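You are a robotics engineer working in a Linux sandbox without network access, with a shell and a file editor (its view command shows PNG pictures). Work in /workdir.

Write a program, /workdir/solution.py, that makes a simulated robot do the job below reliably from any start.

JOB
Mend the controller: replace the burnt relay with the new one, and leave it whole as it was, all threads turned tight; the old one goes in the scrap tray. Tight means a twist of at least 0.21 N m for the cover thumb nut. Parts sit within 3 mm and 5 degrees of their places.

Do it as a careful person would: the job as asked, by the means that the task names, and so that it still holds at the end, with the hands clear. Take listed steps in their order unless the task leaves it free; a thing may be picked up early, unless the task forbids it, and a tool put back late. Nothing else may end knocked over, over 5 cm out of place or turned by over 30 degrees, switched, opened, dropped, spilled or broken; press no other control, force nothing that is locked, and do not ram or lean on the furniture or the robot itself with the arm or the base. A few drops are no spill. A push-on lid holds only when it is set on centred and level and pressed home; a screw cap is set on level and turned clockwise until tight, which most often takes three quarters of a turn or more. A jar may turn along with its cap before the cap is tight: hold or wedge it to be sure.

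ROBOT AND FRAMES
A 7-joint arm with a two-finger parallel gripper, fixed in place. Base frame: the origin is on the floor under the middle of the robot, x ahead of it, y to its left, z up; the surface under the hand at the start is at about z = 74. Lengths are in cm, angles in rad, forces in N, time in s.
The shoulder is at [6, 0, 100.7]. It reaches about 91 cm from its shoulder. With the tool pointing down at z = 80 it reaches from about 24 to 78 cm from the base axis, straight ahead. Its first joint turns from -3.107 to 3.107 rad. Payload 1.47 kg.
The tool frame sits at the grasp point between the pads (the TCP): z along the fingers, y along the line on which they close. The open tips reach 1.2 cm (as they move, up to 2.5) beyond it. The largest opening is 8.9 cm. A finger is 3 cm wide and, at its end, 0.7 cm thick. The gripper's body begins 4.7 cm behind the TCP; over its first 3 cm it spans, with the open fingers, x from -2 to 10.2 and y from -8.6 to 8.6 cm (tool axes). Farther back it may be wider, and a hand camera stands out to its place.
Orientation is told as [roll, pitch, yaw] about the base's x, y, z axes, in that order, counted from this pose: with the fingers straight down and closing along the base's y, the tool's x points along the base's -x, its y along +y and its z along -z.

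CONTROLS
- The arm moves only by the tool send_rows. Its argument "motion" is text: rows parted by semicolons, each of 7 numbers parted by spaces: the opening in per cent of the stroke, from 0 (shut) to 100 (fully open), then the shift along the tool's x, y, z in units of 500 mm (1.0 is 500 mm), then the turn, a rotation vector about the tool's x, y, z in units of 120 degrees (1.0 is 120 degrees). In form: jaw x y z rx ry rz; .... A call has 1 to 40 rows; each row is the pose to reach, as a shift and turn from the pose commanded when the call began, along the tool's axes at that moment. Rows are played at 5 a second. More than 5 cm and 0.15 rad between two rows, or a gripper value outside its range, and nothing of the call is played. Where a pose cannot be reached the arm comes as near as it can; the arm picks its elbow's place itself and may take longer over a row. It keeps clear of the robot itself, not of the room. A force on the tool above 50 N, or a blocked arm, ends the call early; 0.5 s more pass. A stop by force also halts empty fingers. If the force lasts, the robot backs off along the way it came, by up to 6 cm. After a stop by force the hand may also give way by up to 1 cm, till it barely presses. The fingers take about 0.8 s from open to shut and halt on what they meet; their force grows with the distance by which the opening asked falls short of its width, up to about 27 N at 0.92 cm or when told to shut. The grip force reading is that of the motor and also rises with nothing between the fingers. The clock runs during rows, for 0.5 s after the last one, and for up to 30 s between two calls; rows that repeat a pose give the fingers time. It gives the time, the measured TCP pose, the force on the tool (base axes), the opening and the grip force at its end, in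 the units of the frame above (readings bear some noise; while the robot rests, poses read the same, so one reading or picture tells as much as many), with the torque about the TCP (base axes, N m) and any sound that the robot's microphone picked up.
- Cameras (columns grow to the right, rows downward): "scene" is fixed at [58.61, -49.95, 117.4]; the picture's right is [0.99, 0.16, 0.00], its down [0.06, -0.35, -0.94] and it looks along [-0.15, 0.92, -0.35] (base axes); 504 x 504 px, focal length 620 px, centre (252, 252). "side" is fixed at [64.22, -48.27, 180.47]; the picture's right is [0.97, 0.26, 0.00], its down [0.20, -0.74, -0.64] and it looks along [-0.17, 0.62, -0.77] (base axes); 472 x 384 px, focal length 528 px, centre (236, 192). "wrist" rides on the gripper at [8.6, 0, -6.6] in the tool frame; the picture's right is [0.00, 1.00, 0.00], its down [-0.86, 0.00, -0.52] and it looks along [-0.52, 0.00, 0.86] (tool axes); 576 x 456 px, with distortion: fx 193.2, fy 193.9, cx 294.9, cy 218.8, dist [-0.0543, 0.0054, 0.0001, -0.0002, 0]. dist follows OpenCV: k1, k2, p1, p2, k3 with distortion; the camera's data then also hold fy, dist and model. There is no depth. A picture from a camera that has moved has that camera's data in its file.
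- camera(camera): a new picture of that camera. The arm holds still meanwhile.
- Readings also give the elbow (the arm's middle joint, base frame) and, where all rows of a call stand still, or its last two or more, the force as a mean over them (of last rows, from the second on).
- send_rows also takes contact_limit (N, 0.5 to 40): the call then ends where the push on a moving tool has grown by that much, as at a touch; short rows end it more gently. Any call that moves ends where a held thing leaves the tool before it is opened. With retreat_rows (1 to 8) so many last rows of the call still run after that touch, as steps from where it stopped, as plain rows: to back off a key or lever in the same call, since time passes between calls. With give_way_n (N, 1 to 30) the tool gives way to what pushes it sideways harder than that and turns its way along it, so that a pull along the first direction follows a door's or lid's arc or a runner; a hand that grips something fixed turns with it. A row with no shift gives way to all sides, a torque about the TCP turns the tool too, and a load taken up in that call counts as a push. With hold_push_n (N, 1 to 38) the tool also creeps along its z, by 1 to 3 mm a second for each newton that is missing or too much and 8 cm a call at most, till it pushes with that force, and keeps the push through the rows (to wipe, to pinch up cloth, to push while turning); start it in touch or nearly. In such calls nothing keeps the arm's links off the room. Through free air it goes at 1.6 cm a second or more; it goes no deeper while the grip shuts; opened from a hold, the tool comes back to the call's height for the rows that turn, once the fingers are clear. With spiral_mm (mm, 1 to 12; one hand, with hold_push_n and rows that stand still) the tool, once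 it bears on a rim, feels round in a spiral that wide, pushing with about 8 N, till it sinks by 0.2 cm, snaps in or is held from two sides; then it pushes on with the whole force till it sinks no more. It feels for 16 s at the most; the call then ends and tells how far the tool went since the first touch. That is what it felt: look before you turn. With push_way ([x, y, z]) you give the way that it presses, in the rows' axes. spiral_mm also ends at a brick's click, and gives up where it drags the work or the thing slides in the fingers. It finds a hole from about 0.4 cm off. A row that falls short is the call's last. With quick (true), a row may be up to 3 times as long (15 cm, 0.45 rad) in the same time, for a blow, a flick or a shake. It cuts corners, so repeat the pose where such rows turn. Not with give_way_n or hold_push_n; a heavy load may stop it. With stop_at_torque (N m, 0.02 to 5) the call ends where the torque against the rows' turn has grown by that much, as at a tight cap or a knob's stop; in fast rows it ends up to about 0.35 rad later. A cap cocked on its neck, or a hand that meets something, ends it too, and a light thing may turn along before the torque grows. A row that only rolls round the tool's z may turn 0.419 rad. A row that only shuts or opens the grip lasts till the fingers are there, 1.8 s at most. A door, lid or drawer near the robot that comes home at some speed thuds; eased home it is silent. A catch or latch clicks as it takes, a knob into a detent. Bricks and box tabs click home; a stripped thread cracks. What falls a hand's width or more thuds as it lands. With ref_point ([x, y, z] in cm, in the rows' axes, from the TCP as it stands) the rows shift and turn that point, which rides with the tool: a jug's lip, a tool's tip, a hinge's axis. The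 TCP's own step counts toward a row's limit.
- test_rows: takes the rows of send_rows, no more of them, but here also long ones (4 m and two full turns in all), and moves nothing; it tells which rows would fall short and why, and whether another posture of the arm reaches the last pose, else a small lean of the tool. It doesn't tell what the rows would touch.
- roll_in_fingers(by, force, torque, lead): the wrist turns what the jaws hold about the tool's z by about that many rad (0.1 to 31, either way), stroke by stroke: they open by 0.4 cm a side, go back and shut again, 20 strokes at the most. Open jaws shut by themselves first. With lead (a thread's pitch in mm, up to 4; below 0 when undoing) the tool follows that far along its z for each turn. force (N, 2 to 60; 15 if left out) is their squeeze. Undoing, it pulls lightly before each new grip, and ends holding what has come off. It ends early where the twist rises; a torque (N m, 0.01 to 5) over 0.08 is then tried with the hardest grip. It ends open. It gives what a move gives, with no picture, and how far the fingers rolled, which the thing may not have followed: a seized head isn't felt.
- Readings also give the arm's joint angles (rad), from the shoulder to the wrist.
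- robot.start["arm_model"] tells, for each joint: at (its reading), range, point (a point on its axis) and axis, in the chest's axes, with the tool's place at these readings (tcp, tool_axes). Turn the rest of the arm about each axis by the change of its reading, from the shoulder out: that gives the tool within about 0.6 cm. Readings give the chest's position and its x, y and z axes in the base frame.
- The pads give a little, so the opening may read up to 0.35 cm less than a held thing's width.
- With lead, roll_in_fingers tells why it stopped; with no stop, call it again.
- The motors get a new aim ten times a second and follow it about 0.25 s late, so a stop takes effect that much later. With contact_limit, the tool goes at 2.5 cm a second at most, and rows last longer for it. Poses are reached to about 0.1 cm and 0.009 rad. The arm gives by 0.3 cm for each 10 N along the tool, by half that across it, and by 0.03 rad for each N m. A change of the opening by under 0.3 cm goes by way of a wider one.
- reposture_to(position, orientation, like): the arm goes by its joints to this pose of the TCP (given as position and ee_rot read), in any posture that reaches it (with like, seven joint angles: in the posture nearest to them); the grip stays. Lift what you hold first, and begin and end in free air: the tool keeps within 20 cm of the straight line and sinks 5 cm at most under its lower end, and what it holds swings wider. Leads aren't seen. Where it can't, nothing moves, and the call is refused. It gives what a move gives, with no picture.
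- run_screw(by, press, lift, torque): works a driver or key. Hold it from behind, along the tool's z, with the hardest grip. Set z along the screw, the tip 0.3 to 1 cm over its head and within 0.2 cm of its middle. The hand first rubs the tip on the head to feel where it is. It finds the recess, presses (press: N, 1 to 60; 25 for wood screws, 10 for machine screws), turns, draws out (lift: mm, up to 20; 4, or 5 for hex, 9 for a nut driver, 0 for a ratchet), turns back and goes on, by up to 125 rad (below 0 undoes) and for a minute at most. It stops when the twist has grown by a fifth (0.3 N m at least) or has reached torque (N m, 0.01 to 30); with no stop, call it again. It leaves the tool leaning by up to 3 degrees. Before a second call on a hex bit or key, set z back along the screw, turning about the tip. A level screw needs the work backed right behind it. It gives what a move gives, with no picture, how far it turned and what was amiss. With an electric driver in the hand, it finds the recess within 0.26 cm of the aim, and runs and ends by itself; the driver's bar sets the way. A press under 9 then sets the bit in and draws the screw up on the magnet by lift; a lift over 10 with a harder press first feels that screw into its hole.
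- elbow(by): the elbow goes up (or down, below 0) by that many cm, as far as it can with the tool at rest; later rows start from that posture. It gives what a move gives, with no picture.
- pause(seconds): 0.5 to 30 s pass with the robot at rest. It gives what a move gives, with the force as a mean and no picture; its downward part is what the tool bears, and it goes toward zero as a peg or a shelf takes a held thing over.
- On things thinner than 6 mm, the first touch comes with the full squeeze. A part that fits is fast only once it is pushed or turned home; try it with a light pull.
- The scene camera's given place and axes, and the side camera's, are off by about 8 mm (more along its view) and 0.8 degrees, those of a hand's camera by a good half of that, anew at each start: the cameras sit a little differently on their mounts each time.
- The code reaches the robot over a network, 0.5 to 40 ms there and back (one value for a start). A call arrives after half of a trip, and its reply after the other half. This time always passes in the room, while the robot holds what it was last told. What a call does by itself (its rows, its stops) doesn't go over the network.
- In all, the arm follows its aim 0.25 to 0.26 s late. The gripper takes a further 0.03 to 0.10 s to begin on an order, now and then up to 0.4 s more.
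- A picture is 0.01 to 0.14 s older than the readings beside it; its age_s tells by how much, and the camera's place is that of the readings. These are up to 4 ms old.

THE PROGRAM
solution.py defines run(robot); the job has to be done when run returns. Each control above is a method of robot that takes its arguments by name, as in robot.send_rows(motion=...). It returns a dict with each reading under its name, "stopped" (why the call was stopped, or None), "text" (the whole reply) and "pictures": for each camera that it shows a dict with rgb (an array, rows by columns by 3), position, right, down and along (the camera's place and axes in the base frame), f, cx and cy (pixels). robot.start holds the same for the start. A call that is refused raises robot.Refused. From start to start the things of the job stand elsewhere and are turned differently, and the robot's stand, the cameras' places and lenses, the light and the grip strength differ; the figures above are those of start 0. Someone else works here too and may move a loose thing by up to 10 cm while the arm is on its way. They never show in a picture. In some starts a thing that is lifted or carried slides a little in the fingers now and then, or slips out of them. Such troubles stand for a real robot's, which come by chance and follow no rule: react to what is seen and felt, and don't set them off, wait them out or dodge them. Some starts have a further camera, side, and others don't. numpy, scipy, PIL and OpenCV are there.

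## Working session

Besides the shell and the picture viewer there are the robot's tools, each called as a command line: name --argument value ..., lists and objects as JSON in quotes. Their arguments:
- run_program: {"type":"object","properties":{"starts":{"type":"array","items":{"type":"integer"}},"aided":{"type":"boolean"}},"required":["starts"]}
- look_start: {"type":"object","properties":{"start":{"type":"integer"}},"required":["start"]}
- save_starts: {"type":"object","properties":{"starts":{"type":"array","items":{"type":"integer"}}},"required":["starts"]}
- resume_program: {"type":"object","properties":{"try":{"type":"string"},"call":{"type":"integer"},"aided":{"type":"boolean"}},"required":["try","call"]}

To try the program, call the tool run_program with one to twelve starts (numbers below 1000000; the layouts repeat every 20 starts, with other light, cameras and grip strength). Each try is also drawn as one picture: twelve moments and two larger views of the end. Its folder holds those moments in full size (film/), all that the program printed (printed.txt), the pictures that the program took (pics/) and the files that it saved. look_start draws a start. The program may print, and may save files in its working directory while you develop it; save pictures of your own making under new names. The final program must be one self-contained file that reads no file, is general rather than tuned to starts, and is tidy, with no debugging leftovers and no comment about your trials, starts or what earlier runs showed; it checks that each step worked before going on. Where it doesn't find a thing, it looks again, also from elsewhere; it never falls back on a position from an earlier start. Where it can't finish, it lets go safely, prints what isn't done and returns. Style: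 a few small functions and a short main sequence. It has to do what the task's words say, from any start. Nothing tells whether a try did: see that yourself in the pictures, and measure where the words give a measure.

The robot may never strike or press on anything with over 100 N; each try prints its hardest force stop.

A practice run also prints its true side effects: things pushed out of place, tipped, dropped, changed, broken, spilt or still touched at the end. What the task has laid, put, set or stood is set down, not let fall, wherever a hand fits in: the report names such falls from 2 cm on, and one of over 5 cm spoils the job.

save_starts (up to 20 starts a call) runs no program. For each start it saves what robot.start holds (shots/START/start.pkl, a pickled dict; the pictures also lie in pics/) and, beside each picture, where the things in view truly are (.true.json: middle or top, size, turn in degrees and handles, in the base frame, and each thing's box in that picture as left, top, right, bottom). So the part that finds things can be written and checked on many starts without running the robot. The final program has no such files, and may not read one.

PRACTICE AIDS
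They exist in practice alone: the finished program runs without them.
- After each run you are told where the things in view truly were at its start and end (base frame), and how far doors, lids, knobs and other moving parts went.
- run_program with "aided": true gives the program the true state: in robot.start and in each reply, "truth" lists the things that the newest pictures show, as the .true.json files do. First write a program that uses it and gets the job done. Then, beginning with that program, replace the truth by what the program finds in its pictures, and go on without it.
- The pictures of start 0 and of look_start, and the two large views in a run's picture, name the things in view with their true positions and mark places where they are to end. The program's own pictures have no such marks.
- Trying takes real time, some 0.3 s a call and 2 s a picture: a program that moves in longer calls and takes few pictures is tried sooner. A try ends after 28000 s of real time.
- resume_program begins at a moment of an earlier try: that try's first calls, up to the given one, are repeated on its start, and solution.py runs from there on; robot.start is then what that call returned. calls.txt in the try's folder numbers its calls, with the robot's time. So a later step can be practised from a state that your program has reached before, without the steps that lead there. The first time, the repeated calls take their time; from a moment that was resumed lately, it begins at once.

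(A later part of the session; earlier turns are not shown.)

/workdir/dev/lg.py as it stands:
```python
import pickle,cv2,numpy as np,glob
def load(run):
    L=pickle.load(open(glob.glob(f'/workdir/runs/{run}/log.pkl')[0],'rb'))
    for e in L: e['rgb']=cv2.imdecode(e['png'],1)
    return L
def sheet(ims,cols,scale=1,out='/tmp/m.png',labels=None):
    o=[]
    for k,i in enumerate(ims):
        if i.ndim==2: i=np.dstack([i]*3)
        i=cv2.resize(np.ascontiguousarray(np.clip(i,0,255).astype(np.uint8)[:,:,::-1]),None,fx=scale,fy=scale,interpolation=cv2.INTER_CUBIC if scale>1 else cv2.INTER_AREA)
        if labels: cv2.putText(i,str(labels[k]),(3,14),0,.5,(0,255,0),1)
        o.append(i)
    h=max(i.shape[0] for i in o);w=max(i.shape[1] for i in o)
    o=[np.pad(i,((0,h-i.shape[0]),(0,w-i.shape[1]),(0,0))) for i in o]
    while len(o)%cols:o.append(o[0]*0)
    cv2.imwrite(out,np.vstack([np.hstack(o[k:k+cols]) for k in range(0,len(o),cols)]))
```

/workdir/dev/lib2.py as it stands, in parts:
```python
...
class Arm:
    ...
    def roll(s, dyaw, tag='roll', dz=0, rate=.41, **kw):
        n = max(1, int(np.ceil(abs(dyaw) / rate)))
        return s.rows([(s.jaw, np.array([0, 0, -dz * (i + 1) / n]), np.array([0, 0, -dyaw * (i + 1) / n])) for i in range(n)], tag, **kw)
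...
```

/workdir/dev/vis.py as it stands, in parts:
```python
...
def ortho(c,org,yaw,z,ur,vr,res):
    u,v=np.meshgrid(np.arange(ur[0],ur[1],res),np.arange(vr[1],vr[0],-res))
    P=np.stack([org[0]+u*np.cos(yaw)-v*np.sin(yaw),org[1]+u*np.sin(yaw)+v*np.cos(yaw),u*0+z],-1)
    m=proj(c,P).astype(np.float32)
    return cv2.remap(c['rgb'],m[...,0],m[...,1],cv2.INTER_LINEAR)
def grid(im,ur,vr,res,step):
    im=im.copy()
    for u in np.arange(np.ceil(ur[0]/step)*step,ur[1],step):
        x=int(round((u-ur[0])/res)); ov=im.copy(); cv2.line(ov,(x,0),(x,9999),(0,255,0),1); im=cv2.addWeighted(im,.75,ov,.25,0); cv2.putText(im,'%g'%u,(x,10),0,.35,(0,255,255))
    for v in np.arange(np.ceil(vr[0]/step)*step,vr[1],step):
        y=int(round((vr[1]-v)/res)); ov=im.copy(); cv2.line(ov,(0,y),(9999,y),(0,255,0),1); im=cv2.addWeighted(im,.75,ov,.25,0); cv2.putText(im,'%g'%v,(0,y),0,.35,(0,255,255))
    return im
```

View /tmp/m.png

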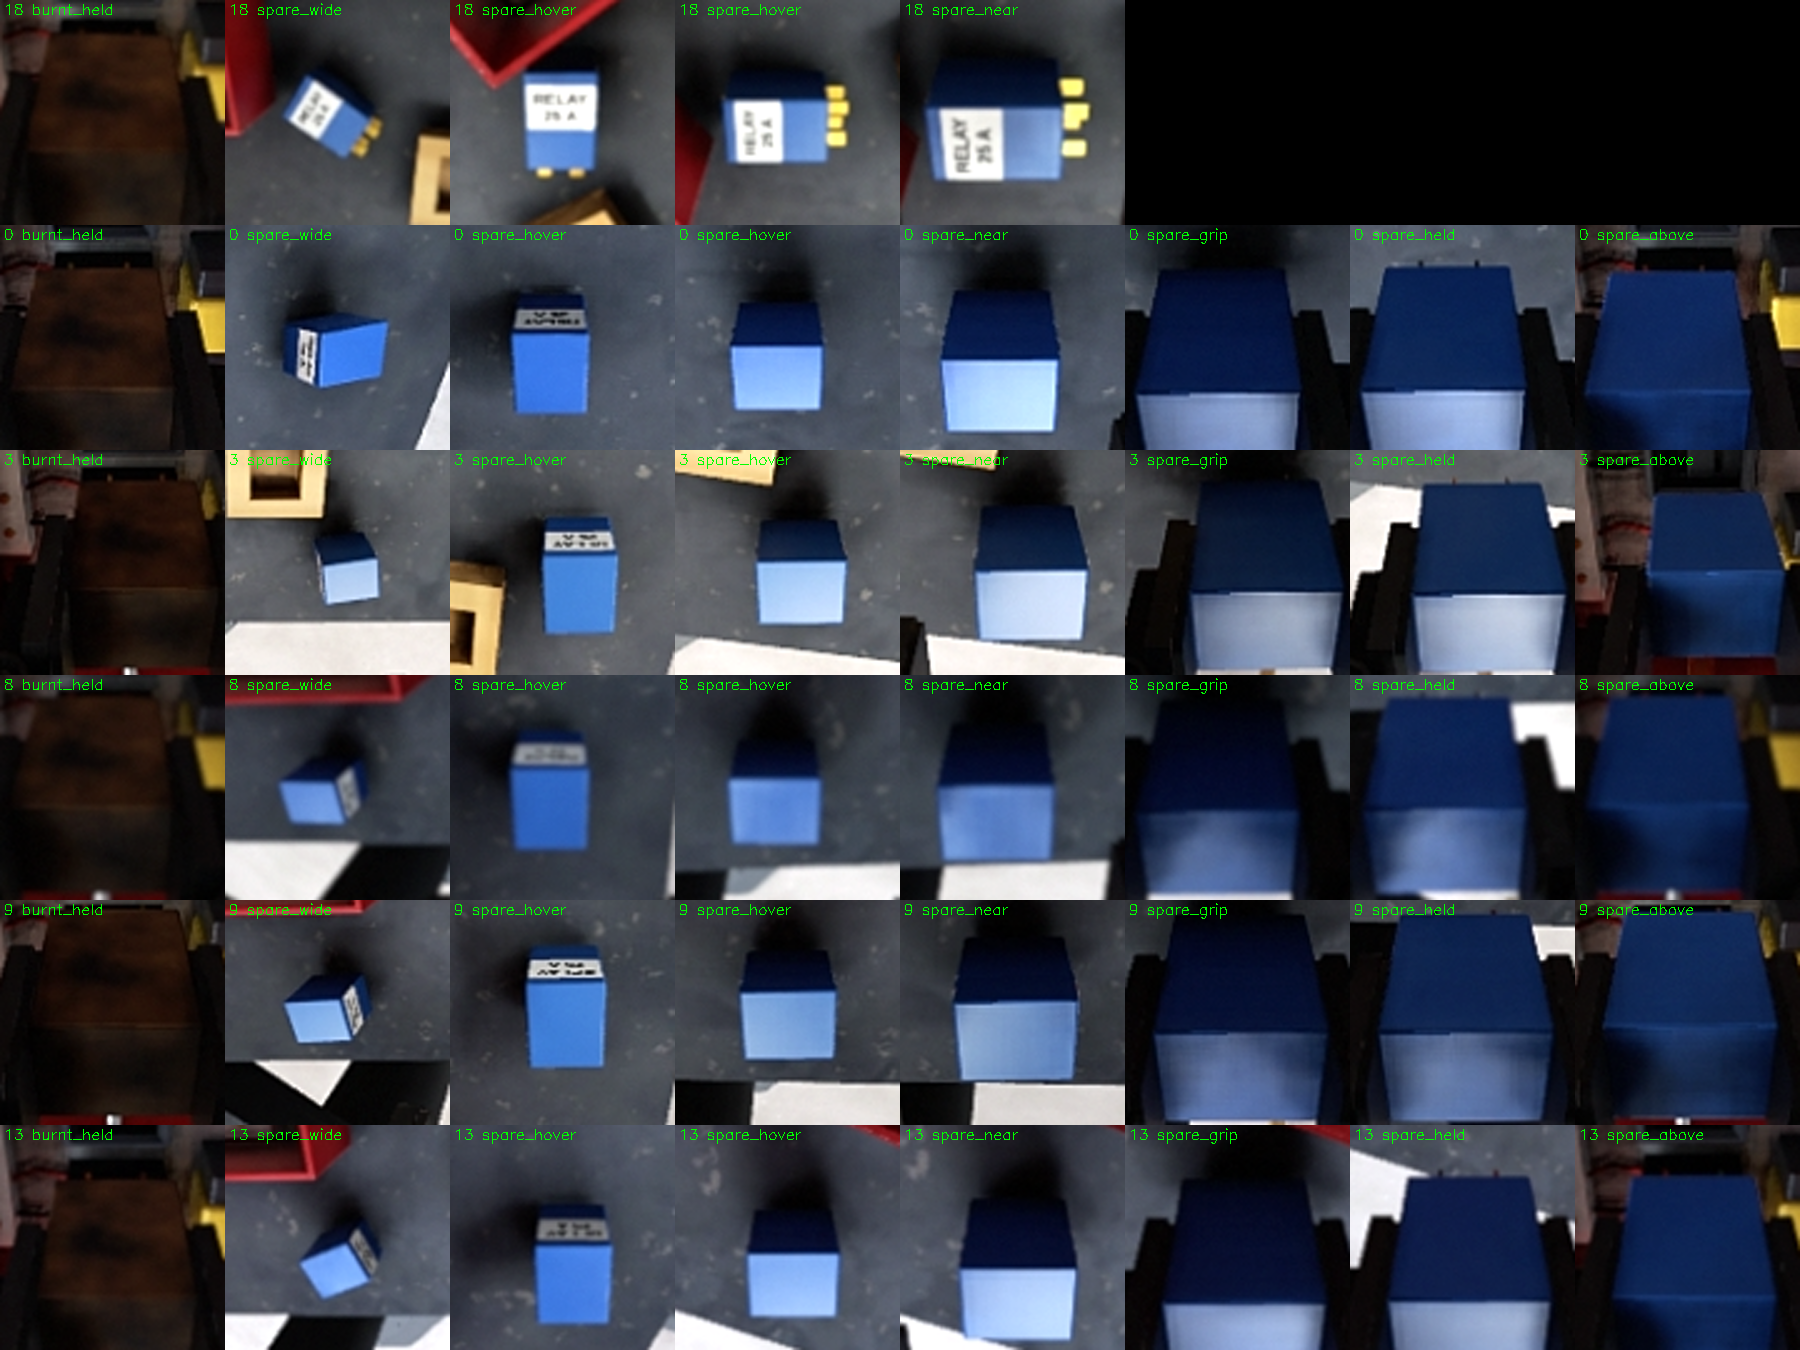

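```bash
cd /workdir/dev; python3 -c "
from vis import *
from lg import *
L=load('009_start0')
e=L[2]; t=[t for t in e['truth'] if t['name']=='controller cover'][0]
a=grid(ortho(e,t['centre'],np.radians(t['yaw']),81.7,(-15,15),(-10,10),.03),(-15,15),(-10,10),.03,1)
sheet([a],1,1)
print({k:v for k,v in e.items() if k not in('png','rgb','truth')})
print(e['R'].T@(np.array(e['position'])-e['p']), e['R'].T@np.array([e['right'],e['down'],e['along']]).T)
" && echo ok
```

```text
{'position': array([45.43, 40.15, 98.43]), 'right': array([ 0.7095, -0.7047, -0.0009]), 'down': array([-0.6023, -0.6069,  0.5185]), 'along': array([-0.3659, -0.3673, -0.8551]), 'f': 193.2, 'cx': 294.9, 'cy': 218.8, 'fy': 193.9, 'dist': array([-0.0543,  0.0054,  0.0001, -0.0002,  0.    ]), 'model': 'radial', 'age_s': 0.019, 'tag': 'survey', 'cam': 'wrist', 'p': array([39.35, 34.03, 91.89]), 'R': array([[ 7.04842922e-01,  7.09357777e-01, -2.82840799e-03],
       [ 7.09360596e-01, -7.04845759e-01, -9.03252387e-06],
       [-1.99999867e-03, -1.99999467e-03, -9.99996000e-01]]), 'w': 8.87, 't': 9.1}
[ 8.61365182 -0.01384073 -6.55722584] [[ 2.01440707e-04 -8.56074837e-01 -5.16739973e-01]
 [ 9.99995949e-01 -5.12295074e-04  1.04603218e-03]
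 [-1.10039385e-03 -5.16788894e-01  8.56134812e-01]]
ok
```

View /tmp/m.png

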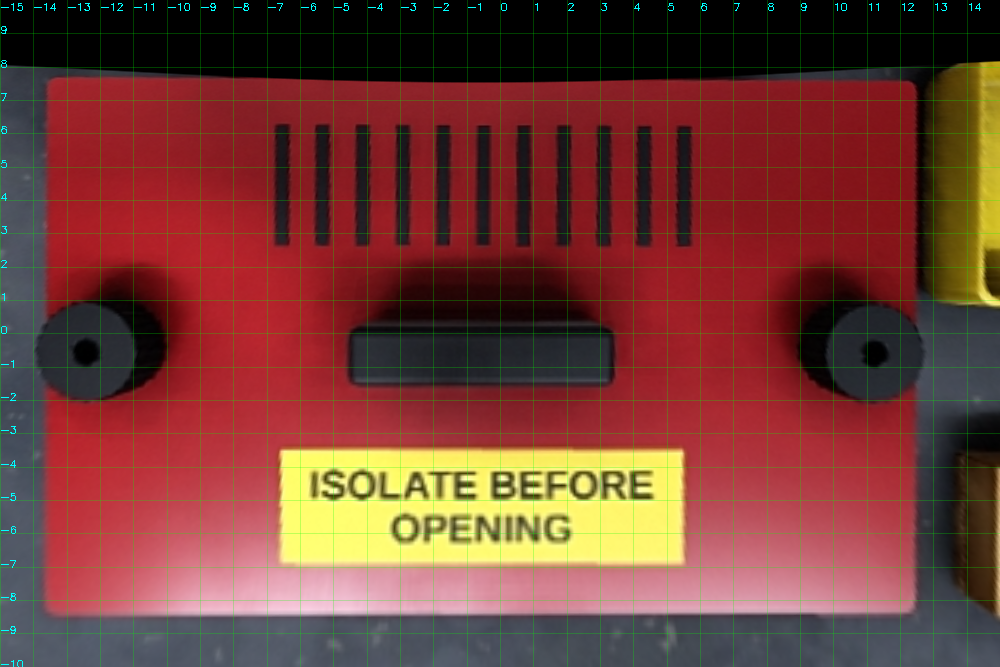

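```bash
cd /workdir/dev; cat > v1.py <<'E'
import itertools
from dataclasses import dataclass

import cv2
import numpy as np
from numpy.linalg import inv, norm
from scipy.spatial.transform import Rotation

# ---------------------------------------------------------------- geometry (cm, rad; poses are 4 x 4 matrices)


def pose(x=0., y=0., z=0., rx=0., ry=0., rz=0.):
    T = np.eye(4)
    T[:3, :3], T[:3, 3] = Rotation.from_rotvec([rx, ry, rz]).as_matrix(), [x, y, z]
    return T


def numbers(T):
    """The shift and the rotation vector of a pose."""
    return np.r_[T[:3, 3], Rotation.from_matrix(T[:3, :3]).as_rotvec()]


def moved(T, points):
    return np.asarray(points, float) @ T[:3, :3].T + T[:3, 3]


def box(xs, ys, zs):
    return np.array(list(itertools.product(xs, ys, zs)), float)


def disc(radius, zs, x=0.):
    return np.array([[x + radius * np.cos(a), radius * np.sin(a), z] for z in zs for a in np.arange(16) * np.pi / 8])


def behind(block, eye, points):
    """Which points a block (given by its corners) hides from the eye."""
    with np.errstate(divide='ignore', invalid='ignore'):
        t = (np.array([block.min(0) + .02, block.max(0) - .02])[:, None] - eye) / (points - eye)
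    enter, leave = t.min(0).max(1), t.max(0).min(1)
    return (enter < leave) & (enter < 1)


RED, YELLOW, BLUE, BROWN, PALE, DARK, UNRED = (1, -1, 0), (0, 1, -1), (-1, 0, 1), (2, 0, -2), (1, 0, 0), (-1, 0, 0), (-1, 1, 0)


@dataclass
class Shape:
    patches: list
    solid: np.ndarray


def marks(z):
    label = [(box([-6, 6], [-6.5, -3.1], [z]), YELLOW)]
    return label + [(box([x - .2, x + .2], [3, 6.6], [z]), UNRED) for x in np.arange(-5, 6) * 1.2]


CLOSED = Shape([(box([-13, 13], [-8, 8], [0, 7.7]), RED)] + marks(7.7), box([-3.5, 3.5], [-.8, .8], [7.7, 10.1]))
CAMERA_ON_TOOL = pose(8.6, 0, -6.6) @ pose(ry=-.543) @ pose(rz=np.pi / 2)


class View:
    def __init__(self, picture, opening=None, mount=np.eye(4)):
        self.given = np.eye(4)
        self.given[:3] = np.transpose([picture[k] for k in ('right', 'down', 'along', 'position')])
        self.pose = self.given @ mount
        self.K = np.array([[picture['f'], 0, picture['cx']], [0, picture.get('fy', picture['f']), picture['cy']], [0, 0, 1]])
        self.dist = np.array(picture.get('dist', np.zeros(5)), float)
        self.rgb = cv2.GaussianBlur(picture['rgb'].astype(np.float32), (0, 0), .6)
        self.clear = np.ones(self.rgb.shape[:2], np.uint8)
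        if opening is not None:
            self.mask_hand(opening / 2, self.given @ inv(CAMERA_ON_TOOL))
        self.clear = cv2.erode(self.clear, np.ones((5, 5)), borderValue=0)

    def mask_hand(self, half, tool):
        tip = 2.55 - .065 * half ** 2
        parts = [box([-6, 4], [-9, 9], [-4, -4.5])]
        for s in (-1, 1):
            parts += [np.r_[box([-1.5, 1.5], [s * half, s * (half + .8)], [tip]), box([-1.5, 1.5], [s * half, s * (half + 1.4)], [tip - 4])],
                      np.r_[box([-1.9, 1.9], [s * (half + .3), s * (half + 2.6)], [tip - 4]), box([-2, 2], [s * 1.5, s * (half + 4.5)], [-5])]]
        for part in parts:
            cv2.fillConvexPoly(self.clear, cv2.convexHull(self.pixels(moved(tool, part)).astype(np.int32)), 0)

    def rays(self, points, T=np.eye(4)):
        q = moved(inv(self.pose) @ T, points)
        return q[:, :2] / np.maximum(q[:, 2:], .05)

    def pixels(self, points, T=np.eye(4)):
        xy = self.rays(points, T)
        r = np.minimum((xy ** 2).sum(1, keepdims=True), 5)
        k1, k2, p1, p2, k3 = self.dist
        bent = xy * (1 + k1 * r + k2 * r ** 2 + k3 * r ** 3 + 2 * xy @ [[p2], [p1]]) + r * [p2, p1]
        return bent * self.K.diagonal()[:2] + self.K[:2, 2]

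    def sample(self, image, uv):
        return cv2.remap(image, np.clip(uv, -9, 9999).astype(np.float32), None, cv2.INTER_LINEAR)

    def outline(self, shape, T):
        """Points on the patches' outlines that this view shows, with their inward normals and their colours."""
        points, ahead, inks = [], [], []
        for corners, ink in shape.patches:
            a = corners[cv2.convexHull(self.rays(corners, T).astype(np.float32), returnPoints=False)[:, 0]]
            edge = np.roll(a, -1, 0) - a
            count = np.ceil(norm(edge, axis=1) / (norm(edge, axis=1).sum() ** .5 / 12)).astype(int)
            which = np.repeat(np.arange(len(a)), count)
            share = (np.arange(len(which)) - (count.cumsum() - count)[which] + .5) / count[which]
            points.append(a[which] + share[:, None] * edge[which])
            ahead.append(points[-1] + edge[which] * 1e-3)
            inks += [ink] * len(which)
        points = np.concatenate(points)
        uv = self.pixels(points, T)
        along = self.pixels(np.concatenate(ahead), T) - uv
        normals = along[:, ::-1] * [-1, 1] / (norm(along, axis=1, keepdims=True) + 1e-12)
        seen = (self.sample(self.clear, uv[None])[0] > 0) & ~behind(shape.solid, moved(inv(T), self.pose[:3, 3]), points)
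        return points[seen], uv[seen], normals[seen], np.array(inks, np.float32)[seen]

    def edges(self, uv, normals, inks, reach):
        """How far along each normal the colour sets in, and how clearly (0 to 1)."""
        steps = np.arange(-reach - 1.5, reach + 1.6, .5)
        line = (self.sample(self.rgb, uv[:, None] + steps[:, None] * normals[:, None]) * inks[:, None]).sum(2)
        rise, steps = np.maximum(line[:, 4:] - line[:, :-4], 0), steps[2:-2]
        peaks = (rise[:, 1:-1] >= rise[:, :-2]) * (rise[:, 1:-1] > rise[:, 2:]) * rise[:, 1:-1]
        best = (np.sqrt(peaks) * np.exp(-(steps[1:-1] / reach) ** 2)).argmax(1)
        a, b, c = (rise[np.arange(len(uv)), best + k] for k in range(3))
        offset = steps[best + 1] + np.clip(.25 * (c - a) / (2 * b - a - c + 1e-6), -.5, .5)
        return offset, np.clip(peaks.max(1, initial=0) / 20, 0, 1) * np.clip(b / 10, 0, 1)


def fit(shape, guess, views, slack, reach=1., axes=np.eye(4), camera_slack=np.zeros(6), rounds=7):
    frame = axes.copy()
    frame[:3, 3] = guess[:3, 3]
    sigma, p = np.r_[slack, camera_slack], np.zeros(12)
    free = np.flatnonzero(sigma)

    def placed(p, view):
        return view.pose @ inv(pose(*p[6:])) @ inv(view.pose) @ frame @ pose(*p[:6]) @ inv(frame) @ guess

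    for k in range(rounds):
        slopes, gaps, weights = [], [], []
        for view in views:
            points, uv, normals, inks = view.outline(shape, placed(p, view))
            if len(points) < 8:
                return guess, 0., None
            pixels = max(2, round(reach * view.K[0, 0] / norm(guess[:3, 3] - view.pose[:3, 3]) * .65 ** k))
            gap, weight = view.edges(uv, normals, inks, pixels)
            slopes.append([((view.pixels(points, placed(p + 1e-4 * np.eye(12)[i], view)) - uv) * normals).sum(1) * 1e4 for i in free])
            gaps.append(gap), weights.append(weight)
        J, gap, weight = np.hstack(slopes).T, np.concatenate(gaps), np.concatenate(weights)
        step, prior = np.zeros(len(free)), sigma[free] ** -2.
        for width in (pixels, pixels / 2, pixels / 4):
            w = weight / (1 + ((gap - J @ step) / width) ** 2) ** 2
            step = np.linalg.solve(J.T * w @ J + np.diag(prior), J.T * w @ gap - prior * p[free])
        p[free] += step
    score = np.mean(weight * np.exp(-(gap - J @ step) ** 2 / 2))
    return frame @ pose(*p[:6]) @ inv(frame) @ guess, score, p
E
cat > t2.py <<'E'
from v1 import *
from lg import *
import time,sys
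np.set_printoptions(precision=3,suppress=True,linewidth=170)
def tr(e,name,near=None):
    c=[t for t in e['truth'] if t['name']==name]
    if not c: return None
    return c[0] if near is None else min(c,key=lambda t:norm(np.array(t['centre'])-near))
def draw(v,shape,T,im=None,sc=2):
    if im is None:
        im=v.rgb.copy(); im[v.clear==0]=im[v.clear==0]*.7+[0,50,50]
        im=cv2.resize(im,None,fx=sc,fy=sc,interpolation=cv2.INTER_CUBIC)
    if shape is not None:
        for u in v.outline(shape,T)[1]: cv2.circle(im,tuple(int(x) for x in ((u+.5)*sc-.5)*8),8,(0,255,0),-1,cv2.LINE_8,3)
    return im
if __name__=='__main__':
  M={}
  for s in [0,2,3,4,5,7,8,9,11,13,16,18]:
    L=load(f'009_start{s}'); t=tr(L[0],'controller cover')
    T0=pose(*t['centre'][:2],74,0,0,np.radians(t['yaw']))
    V=[View(e,e['w']) for e in L[:4]]
    t0=time.time()
    lab=Shape(CLOSED.patches[:2],CLOSED.solid)
    T,sc,p=fit(lab,T0,V,[1,1,.3,0,0,.05],1.5,camera_slack=[.5,.5,.5,.01,.01,.01])
    mount=pose(*p[6:]); V=[View(e,e['w'],mount) for e in L[:4]]
    T,sc,p=fit(CLOSED,T,V,[1,1,1,0,0,.05],.2,camera_slack=[.5,.5,.5,.01,.01,.01],rounds=3)
    mount=mount@pose(*p[6:]); M[s]=(mount,T)
    print(s,numbers(inv(T0)@T),round(sc,2),numbers(mount),round(time.time()-t0,2))
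    if s==7: sheet([draw(View(e,e['w'],mount),CLOSED,T,sc=1) for e in [L[k] for k in(0,1,2,3,4,14)]],3)
  pickle.dump(M,open('mounts.pkl','wb'))
E
python3 t2.py
```

```text
0 [ 0.004 -0.046 -0.082  0.     0.    -0.   ] 0.97 [ 0.421 -0.33  -0.028  0.001  0.006  0.001] 0.33
2 [-0.029 -0.034  0.018  0.     0.     0.003] 0.96 [-0.063 -0.042  0.113 -0.008 -0.002  0.001] 0.31
3 [-0.065 -0.013  0.093  0.     0.     0.006] 0.97 [-0.611  0.04  -0.822 -0.002  0.004 -0.002] 0.31
4 [ 0.014  0.023 -0.058  0.     0.     0.002] 0.97 [ 0.368 -0.133 -1.17  -0.005  0.002 -0.007] 0.33
5 [-0.029 -0.07  -0.098  0.     0.     0.002] 0.96 [ 0.357 -0.076 -0.152 -0.004  0.009  0.012] 0.32
7 [-0.001 -0.002  0.029  0.     0.     0.003] 0.96 [ 0.186  0.244 -0.955  0.001 -0.001  0.001] 0.3
8 [ 0.012 -0.016  0.044  0.     0.     0.004] 0.93 [ 0.318  0.334 -0.303  0.003  0.013 -0.007] 0.32
9 [-0.025 -0.046 -0.18   0.     0.    -0.002] 0.96 [-0.06   0.409  0.563 -0.008  0.004  0.003] 0.27
11 [ 0.008  0.001 -0.035  0.     0.    -0.   ] 0.97 [-0.171  0.243 -0.126  0.004  0.005 -0.006] 0.31
13 [-0.065 -0.066  0.096  0.     0.    -0.002] 0.95 [-0.045 -0.366 -0.471  0.008 -0.007 -0.002] 0.32
16 [-0.093  0.021  0.089  0.     0.    -0.   ] 0.79 [ 0.499  0.213  0.537  0.001  0.    -0.003] 0.32
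18 [ 0.048 -0.014  0.035  0.     0.     0.002] 0.95 [ 0.041 -0.02  -0.271 -0.003  0.007 -0.008] 0.32
```

View /tmp/m.png

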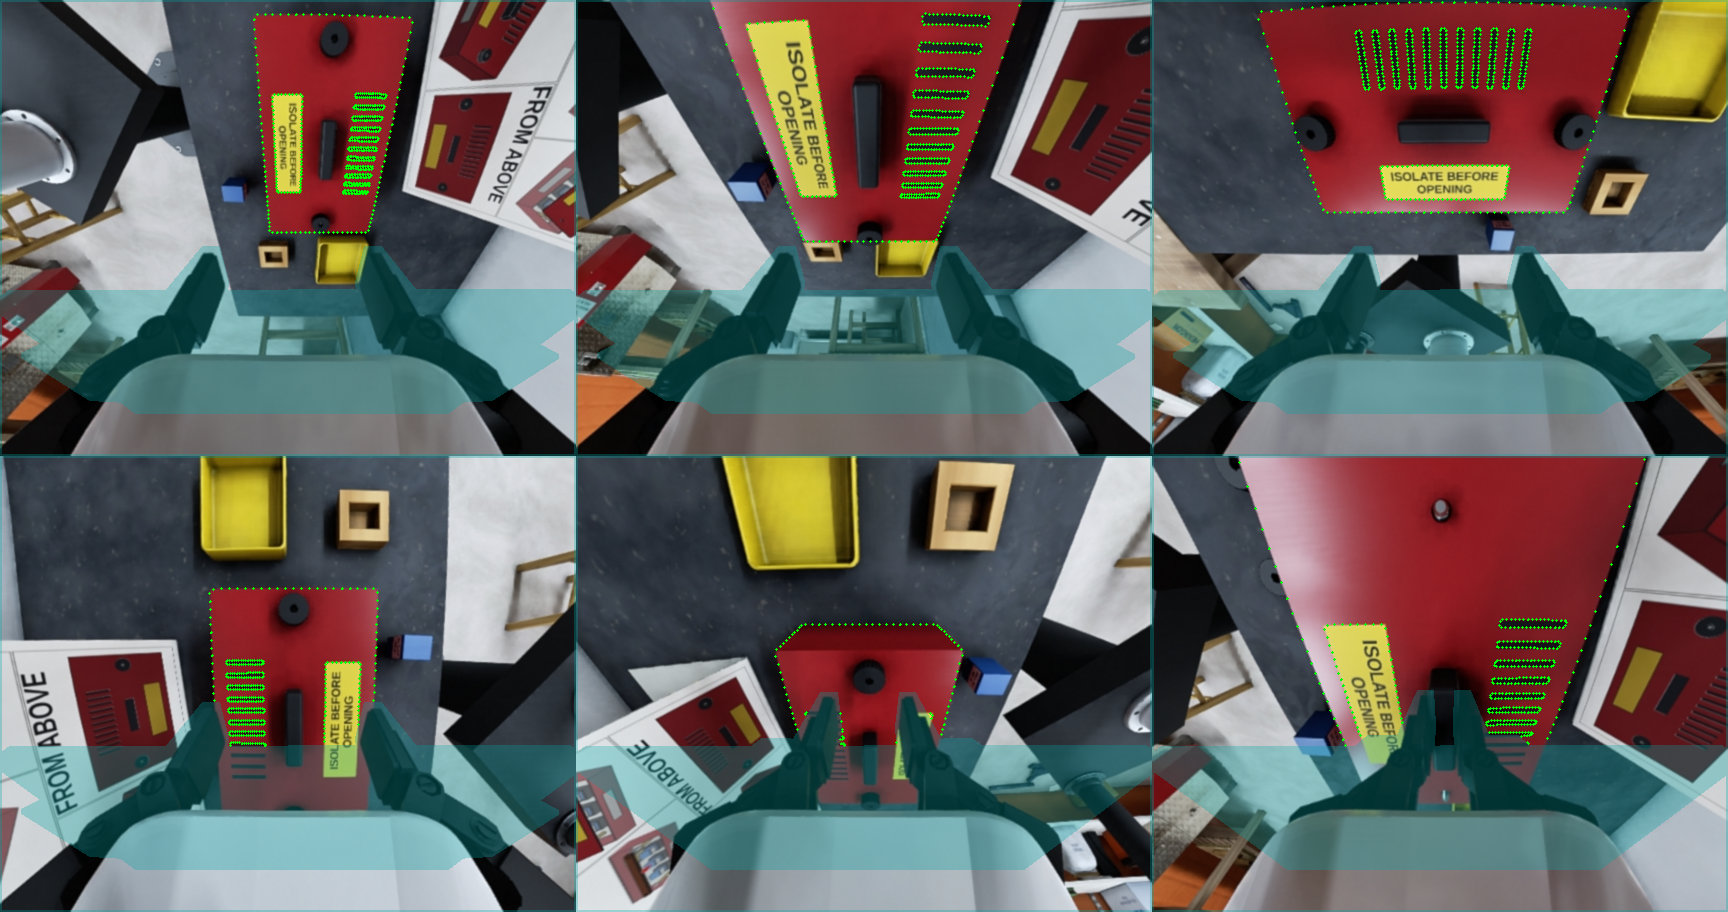

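```bash
cd /workdir/dev; cat > t3.py <<'E'
from t2 import *
M=pickle.load(open('mounts.pkl','rb'))
A=[];B=[]
for s in M:
    L=load(f'009_start{s}'); mount,T=M[s]; out=[]
    for e in L[:5]:
        v=View(e,e['w'],mount); T2,sc,p=fit(CLOSED,T,[v],[1,1,1,0,0,.05],.2,rounds=3)
        tool=v.given@inv(CAMERA_ON_TOOL)
        out.append(f"{np.round(numbers(inv(T)@T2)[[0,1,2]],2)} {sc:.2f} a{e['age_s']:.2f}")
    e=L[0]; col=e['rgb'][300:420,280:310].astype(float).mean((1,2)); r=300+np.argmax(np.abs(col[2:]-col[:-2]))+1
    cam=CAMERA_ON_TOOL@mount; d=cam[:3,:3]@[0,(r-e['cy'])/e['fy']*1.027,1]
    n=np.array([d[2],-d[0]]);n/=norm(n);A.append(n);B.append(n@cam[[0,2],3])
    print(s,r,e['rgb'].shape,e['f'],*out)
print(np.linalg.lstsq(np.array(A),np.array(B),rcond=None))
E
python3 t3.py
```

```text
0 393 (456, 576, 3) 193.2 [-0.01  0.02  0.  ] 0.96 a0.03 [ 0.   -0.01 -0.02] 0.97 a0.03 [ 0. -0. -0.] 0.98 a0.02 [0.01 0.01 0.03] 0.98 a0.03 [-0.01  0.02  0.02] 0.91 a0.03
2 329 (456, 576, 3) 193.2 [-0.01  0.    0.03] 0.96 a0.03 [-0.01 -0.01  0.02] 0.96 a0.05 [ 0.01  0.   -0.04] 0.96 a0.05 [-0.    0.02  0.01] 0.97 a0.02 [-0.03  0.04  0.02] 0.91 a0.03
3 329 (456, 576, 3) 193.2 [ 0.01 -0.02  0.03] 0.97 a0.05 [-0.    0.01 -0.  ] 0.97 a0.05 [-0.   -0.    0.01] 0.98 a0.03 [-0.   -0.   -0.02] 0.98 a0.04 [-0.01  0.03 -0.01] 0.94 a0.03
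4 363 (456, 576, 3) 193.2 [-0.01  0.01  0.01] 0.96 a0.04 [ 0.   -0.01 -0.01] 0.98 a0.03 [ 0.  0. -0.] 0.98 a0.03 [0.   0.01 0.02] 0.99 a0.02 [-0.02 -0.   -0.  ] 0.92 a0.04
5 317 (456, 576, 3) 193.2 [-0.01  0.    0.02] 0.96 a0.03 [ 0.   -0.01 -0.01] 0.96 a0.04 [ 0.   -0.   -0.01] 0.96 a0.05 [-0.    0.01  0.01] 0.98 a0.03 [-0.03  0.06  0.04] 0.89 a0.04
7 329 (456, 576, 3) 193.2 [-0.   -0.03  0.03] 0.96 a0.04 [-0.01  0.01  0.03] 0.97 a0.04 [ 0.    0.   -0.02] 0.97 a0.02 [-0.   -0.01 -0.02] 0.98 a0.03 [ 0.01 -0.    0.01] 0.93 a0.03
8 317 (456, 576, 3) 193.2 [-0.   -0.03  0.05] 0.92 a0.10 [ 0.  0. -0.] 0.93 a0.11 [ 0.   -0.   -0.01] 0.94 a0.09 [ 0.   -0.    0.01] 0.96 a0.08 [0.03 0.02 0.02] 0.87 a0.08
9 315 (456, 576, 3) 193.2 [-0.02  0.02  0.04] 0.97 a0.05 [ 0.01 -0.02 -0.03] 0.98 a0.04 [-0.   -0.   -0.01] 0.98 a0.03 [0.01 0.03 0.07] 0.98 a0.05 [-0.06  0.06  0.05] 0.93 a0.03
11 318 (456, 576, 3) 193.2 [ 0.   -0.    0.01] 0.96 a0.03 [ 0.    0.   -0.01] 0.97 a0.04 [-0.   -0.    0.01] 0.97 a0.02 [ 0. -0.  0.] 0.99 a0.03 [-0.    0.03  0.01] 0.93 a0.03
13 393 (456, 576, 3) 193.2 [-0.01  0.03  0.12] 0.95 a0.09 [ 0.01 -0.   -0.04] 0.96 a0.11 [-0.   -0.01  0.02] 0.97 a0.10 [0.02 0.   0.04] 0.98 a0.08 [0.03 0.14 0.04] 0.94 a0.11
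16 399 (456, 576, 3) 193.2 [-0.01  0.04 -0.02] 0.96 a0.12 [-0.16 -0.02 -0.07] 0.96 a0.09 [-0.   -0.01  0.  ] 0.96 a0.12 [ 0.02 -0.    0.03] 0.99 a0.10 [ 0.09 -0.03 -0.02] 0.91 a0.12
18 318 (456, 576, 3) 193.2 [-0.   -0.01  0.06] 0.94 a0.09 [ 0.   -0.   -0.01] 0.95 a0.07 [ 0. -0. -0.] 0.95 a0.09 [0.   0.01 0.  ] 0.97 a0.06 [-0.02  0.05  0.02] 0.85 a0.07
(array([ 7.548, -6.293]), array([0.875]), np.int32(2), array([3.443, 0.381]))
```

```bash
cd /workdir/dev; python3 - <<'E'
s=open('v1.py').read()
a=s.index("RED, YELLOW"); b=s.index("class View")
s=s[:a]+'''RED, YELLOW, BLUE, BROWN = (1, -1, 0), (0, 1, -1), (-1, 0, 1), (1.5, 0, -1.5)
PALE, DARK, UNRED = (0, 1, 0), (0, -1, 0), (-1, 1, 0)
QUARTER = np.pi / 2


@dataclass(eq=False)
class Part:
    name: str
    patches: list
    solid: np.ndarray
    hues: tuple = None
    spot: tuple = (0, 0, 0)
    rests: tuple = (np.eye(4),)
    turns: int = 1
    good: float = .6

    @property
    def corners(self):
        return np.concatenate([self.solid] + [corners for corners, _ in self.patches])


def cover_marks(z):
    label = [(box([-6, 6], [-6.5, -3.1], [z]), YELLOW)]
    return label + [(box([x - .2, x + .2], [3, 6.6], [z]), UNRED) for x in np.arange(-5, 6) * 1.2]


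BODY = box([-1.4, 1.4], [-1.7, 1.7], [.8, 5])
PINS = [(box([x - .28, x + .28], [y], [0, .8]), YELLOW) for x in (-.7, .7) for y in (-.85, .85)]
LABELS = [(box([-1.3, 1.3], [y], [2.7, 4.6]), PALE) for y in (-1.7, 1.7)]
LIES = (pose(), pose(rx=QUARTER), pose(ry=QUARTER), pose(rx=np.pi))
CLOSED = Part('controller', [(box([-13, 13], [-8, 8], [0, 7.7]), RED)] + cover_marks(7.7), box([-3.5, 3.5], [-.8, .8], [7.7, 10.1]), (45, 70), (0, -4.8, 7.7), turns=2)
CASE = Part('case', [(box([-13, 13], [-8, 8], [0, 7.4]), RED)], box([-1, 1], [-1, 1], [0, .1]))
COVER = Part('cover', [(box([-13, 13], [-8, 8], [0, .3]), RED)] + cover_marks(.3), box([-3.5, 3.5], [-.8, .8], [.3, 2.7]), (45, 70), (0, -4.8, .3), turns=2)
BAR = Part('keeper bar', [(box([-11.9, 11.9], [-1.1, 1.1], [0, .8]), YELLOW)], box([-11.9, 11.9], [-1.1, 1.1], [0, .8]), (12, 38), (0, 0, .8))
RELAY = Part('new relay', [(BODY, BLUE)] + LABELS + PINS, BODY, (200, 245), (0, 0, 2.9), LIES, 8)
BURNT = Part('burnt relay', [(BODY, BROWN)], BODY, (5, 45), (0, 0, 2.9), LIES[:3], 8, .5)
NUT = Part('thumb nut', [(disc(.34, [1.4]), DARK), (disc(1.38, [1.4]), PALE)], disc(1, [0, 1.4]), None, (0, 0, 1.4), good=.5)
TRAY = Part('scrap tray', [(box([-6, 6], [-5, 5], [0, 3]), YELLOW)], box([-5, 5], [-4, 4], [0, .4]), (45, 70), (0, 0, 1.5), turns=8)
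CAMERA_ON_TOOL = pose(8.6, 0, -6.6) @ pose(ry=-.543) @ pose(rz=np.pi / 2)


'''+s[b:]
s=s.replace("mount=np.eye(4)):","mount=np.eye(4), balance=1.):").replace("astype(np.float32), (0, 0), .6)","* np.float32(balance), (0, 0), .6)")
s=s.replace("""        parts = [box([-6, 4], [-9, 9], [-4, -4.5])]
""","""        parts, self.clear[int(self.K[1, 2] + .6 * self.K[1, 1]):] = [], 0
""")
s=s.replace("    def sample(self","""    def on_level(self, uv, z):
        \"\"\"Where the rays through these pixels meet the height z.\"\"\"
        xy = cv2.undistortPoints(np.float32(uv).reshape(-1, 1, 2), self.K, self.dist)[:, 0]
        rays = np.c_[xy, np.ones(len(xy))] @ self.pose[:3, :3].T
        return self.pose[:3, 3] + rays * (z - self.pose[2, 3]) / np.minimum(rays[:, 2:], -1e-3)

    def blobs(self, hues):
        \"\"\"The pixels of each patch of these hues, or of each small dark spot.\"\"\"
        if hues:
            hue, saturation, value = cv2.split(cv2.cvtColor(self.rgb, cv2.COLOR_RGB2HSV))
            mask = (hue > hues[0]) & (hue < hues[1]) & (saturation > .3) & (saturation * value > 14)
            mask = cv2.morphologyEx(mask.astype(np.uint8), cv2.MORPH_OPEN, np.ones((2, 2)))
        else:
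            mask = self.rgb.max(2) < .6 * cv2.morphologyEx(self.rgb.min(2), cv2.MORPH_CLOSE, np.ones((17, 17)))
        contours, _ = cv2.findContours(mask.astype(np.uint8) & self.clear, cv2.RETR_LIST, cv2.CHAIN_APPROX_NONE)
        return [contour[:, 0] for contour in contours if len(contour) > (24 if hues else 3)]

    def sample(self""")
s+='''

FLAT = np.array([2, 2, 0, 0, 0, .5])


def guesses(part, view, level):
    """Poses in which the part, resting at this level, might explain a blob of its colour."""
    mark = next(c for c, _ in part.patches if np.allclose(c.mean(0), part.spot, atol=.5))
    for blob in view.blobs(part.hues):
        for rest in part.rests:
            rest = pose(z=level - moved(rest, part.corners)[:, 2].min()) @ rest
            spot = moved(rest, part.spot)
            (x, y), sides, angle = cv2.minAreaRect(np.float32(view.on_level(blob, spot[2])[:, :2]))
            if .45 < max(sides) / np.ptp(mark, axis=0).max() < 1.9:
                for k in range(part.turns):
                    yaw = np.radians(angle + 90 * (sides[1] > sides[0]) + 360 * k / part.turns)
                    yield pose(x, y, rz=yaw) @ pose(-spot[0], -spot[1]) @ rest


def detect(part, view, levels, allowed=lambda T: True):
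    """The poses in which the view shows the part, the best first."""
    coarse = Part(part.name, part.patches[:2], part.solid) if len(part.patches) > 9 else part
    reach = min(2, .35 * np.ptp(part.corners, axis=0).max())
    found = []
    for guess in filter(allowed, (g for level in levels for g in guesses(part, view, level))):
        T = fit(coarse, guess, [view], FLAT * [1, 1, 1, 1, 1, part is not NUT], reach, rounds=6)[0]
        found.append(fit(part, T, [view], FLAT * [1, 1, 1, 1, 1, part is not NUT], .2, rounds=2)[:2])
    return sorted(found, key=lambda f: -f[1])
'''
open('v1.py','w').write(s)
E
sed -i 's/Shape(CLOSED.patches\[:2\],CLOSED.solid)/Part("",CLOSED.patches[:2],CLOSED.solid)/' t2.py
cat > t4.py <<'E'
from t2 import *
M=pickle.load(open('mounts.pkl','rb'))
def balance(v,T):
    pts=box(np.arange(-22,22,.5),np.arange(-13,-9,.5),[0]); uv=v.pixels(pts,T); ok=v.sample(v.clear,uv[None])[0]>0
    c=np.median(v.sample(v.rgb,uv[None])[0][ok],0); return c.mean()/c
JOBS={'nut':(NUT,'cover thumb nut',.7,['nut_parked','nut2_hover','nut2_near','spare_wide','cover_hover'],[74]),
'nutc':(NUT,'cover thumb nut',.7,['survey','nut_hover','nut_on'],[81.7]),
'cover':(COVER,'controller cover',1.35,['cover_parked','cover2_hover','cover2_near','cover2_grip','cover_put'],[74]),
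'bar':(BAR,'keeper bar',.4,['bar_parked','bar2_hover','bar2_near','bar2_grip','cover2_hover'],[74]),
'relay':(RELAY,'relay',2.5,['spare_wide','spare_hover','spare_near','spare_grip'],[74]),
'tray':(TRAY,'scrap tray',0,['survey','tray','burnt_parked','nut_held'],[74]),
'burnt':(BURNT,'burnt relay',2.5,['burnt_parked','spare_wide'],[74.4]),
'closed':(CLOSED,'kiln controller',4.2,['survey'],[74])}
if __name__=='__main__':
  for job in sys.argv[1:]:
    part,name,h,tags,levels=JOBS[job]; res={}; bad=[]; lab=[]
    for s in M:
        L=load(f'009_start{s}'); mount,C=M[s]; bal=balance(View(L[0],L[0]['w'],mount),C); dz=C[2,3]-74
        for i,e in enumerate(L):
            if e['tag'] not in tags: continue
            ts=[t for t in e['truth'] if t['name']==name and (abs(t['foot_top_z'][0]-levels[0])<1 if 'foot_top_z' in t else True)]
            v=View(e,e['w'],mount,bal); t0=time.time()
            ok=lambda T:(lambda p:-48<p[0]<47 and -21<p[1]<11.5 and (levels[0]>80)==(abs(p[0])<13 and abs(p[1])<8))((inv(C)@T)[:3,3]) or job=='closed'
            F=detect(part,v,[l+dz for l in levels],ok); dt=time.time()-t0
            cs=[np.array(t.get('centre',t.get('top'))) for t in ts]
            err=lambda T:min([norm((moved(T,[0,0,h])-c)[:2]) for c in cs]+[99])
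            good=[(T,sc) for T,sc in F if err(T)<.6]; fal=[(T,sc) for T,sc in F if err(T)>=.6]
            g=good[0][1] if good else 0; f=fal[0][1] if fal else 0; ye=0
            if good and part is not NUT:
                T=good[0][0]; ye=(np.degrees(np.arctan2(T[1,0],T[0,0]))-ts[0]['yaw']+90)%180-90
                if abs(np.degrees(np.arccos(np.clip(T[2,2],-1,1)))-ts[0].get('tilt',0))>10: ye=999
            res.setdefault(e['tag'],[]).append((g,f,err(good[0][0]) if good else 0,abs(ye),dt,len(F)))
            if ts and (g<part.good or abs(ye)>5) or f>min(part.good,g or 1):
                bad.append(draw(v,part,F[0][0],sc=1) if F else v.rgb); lab.append(f"{s} {i} {e['tag']} g{g:.2f} f{f:.2f} y{ye:.0f}")
    for k,r in res.items():
        r=np.array(r); print(job,k,len(r),'good',np.percentile(r[:,0],[0,10,50]).round(2),'false',np.percentile(r[:,1],[50,100]).round(2),'err',np.percentile(r[:,2],[50,100]).round(2),'yaw',r[:,3].max().round(1),'t',r[:,4].max().round(1),r[:,5].max())
    print(lab)
    if bad: sheet(bad[:12],4,.8,out=f'/tmp/{job}.png',labels=lab)
E
python3 t4.py nut nutc cover bar relay tray burnt closed
```

```text
Traceback (most recent call last):
  File "/workdir/dev/t4.py", line 1, in <module>
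    from t2 import *
  File "/workdir/dev/t2.py", line 1, in <module>
    from v1 import *
  File "/workdir/dev/v1.py", line 91
    self.rgb = cv2.GaussianBlur(picture['rgb'].* np.float32(balance), (0, 0), .6)
                                               ^
SyntaxError: invalid syntax
```

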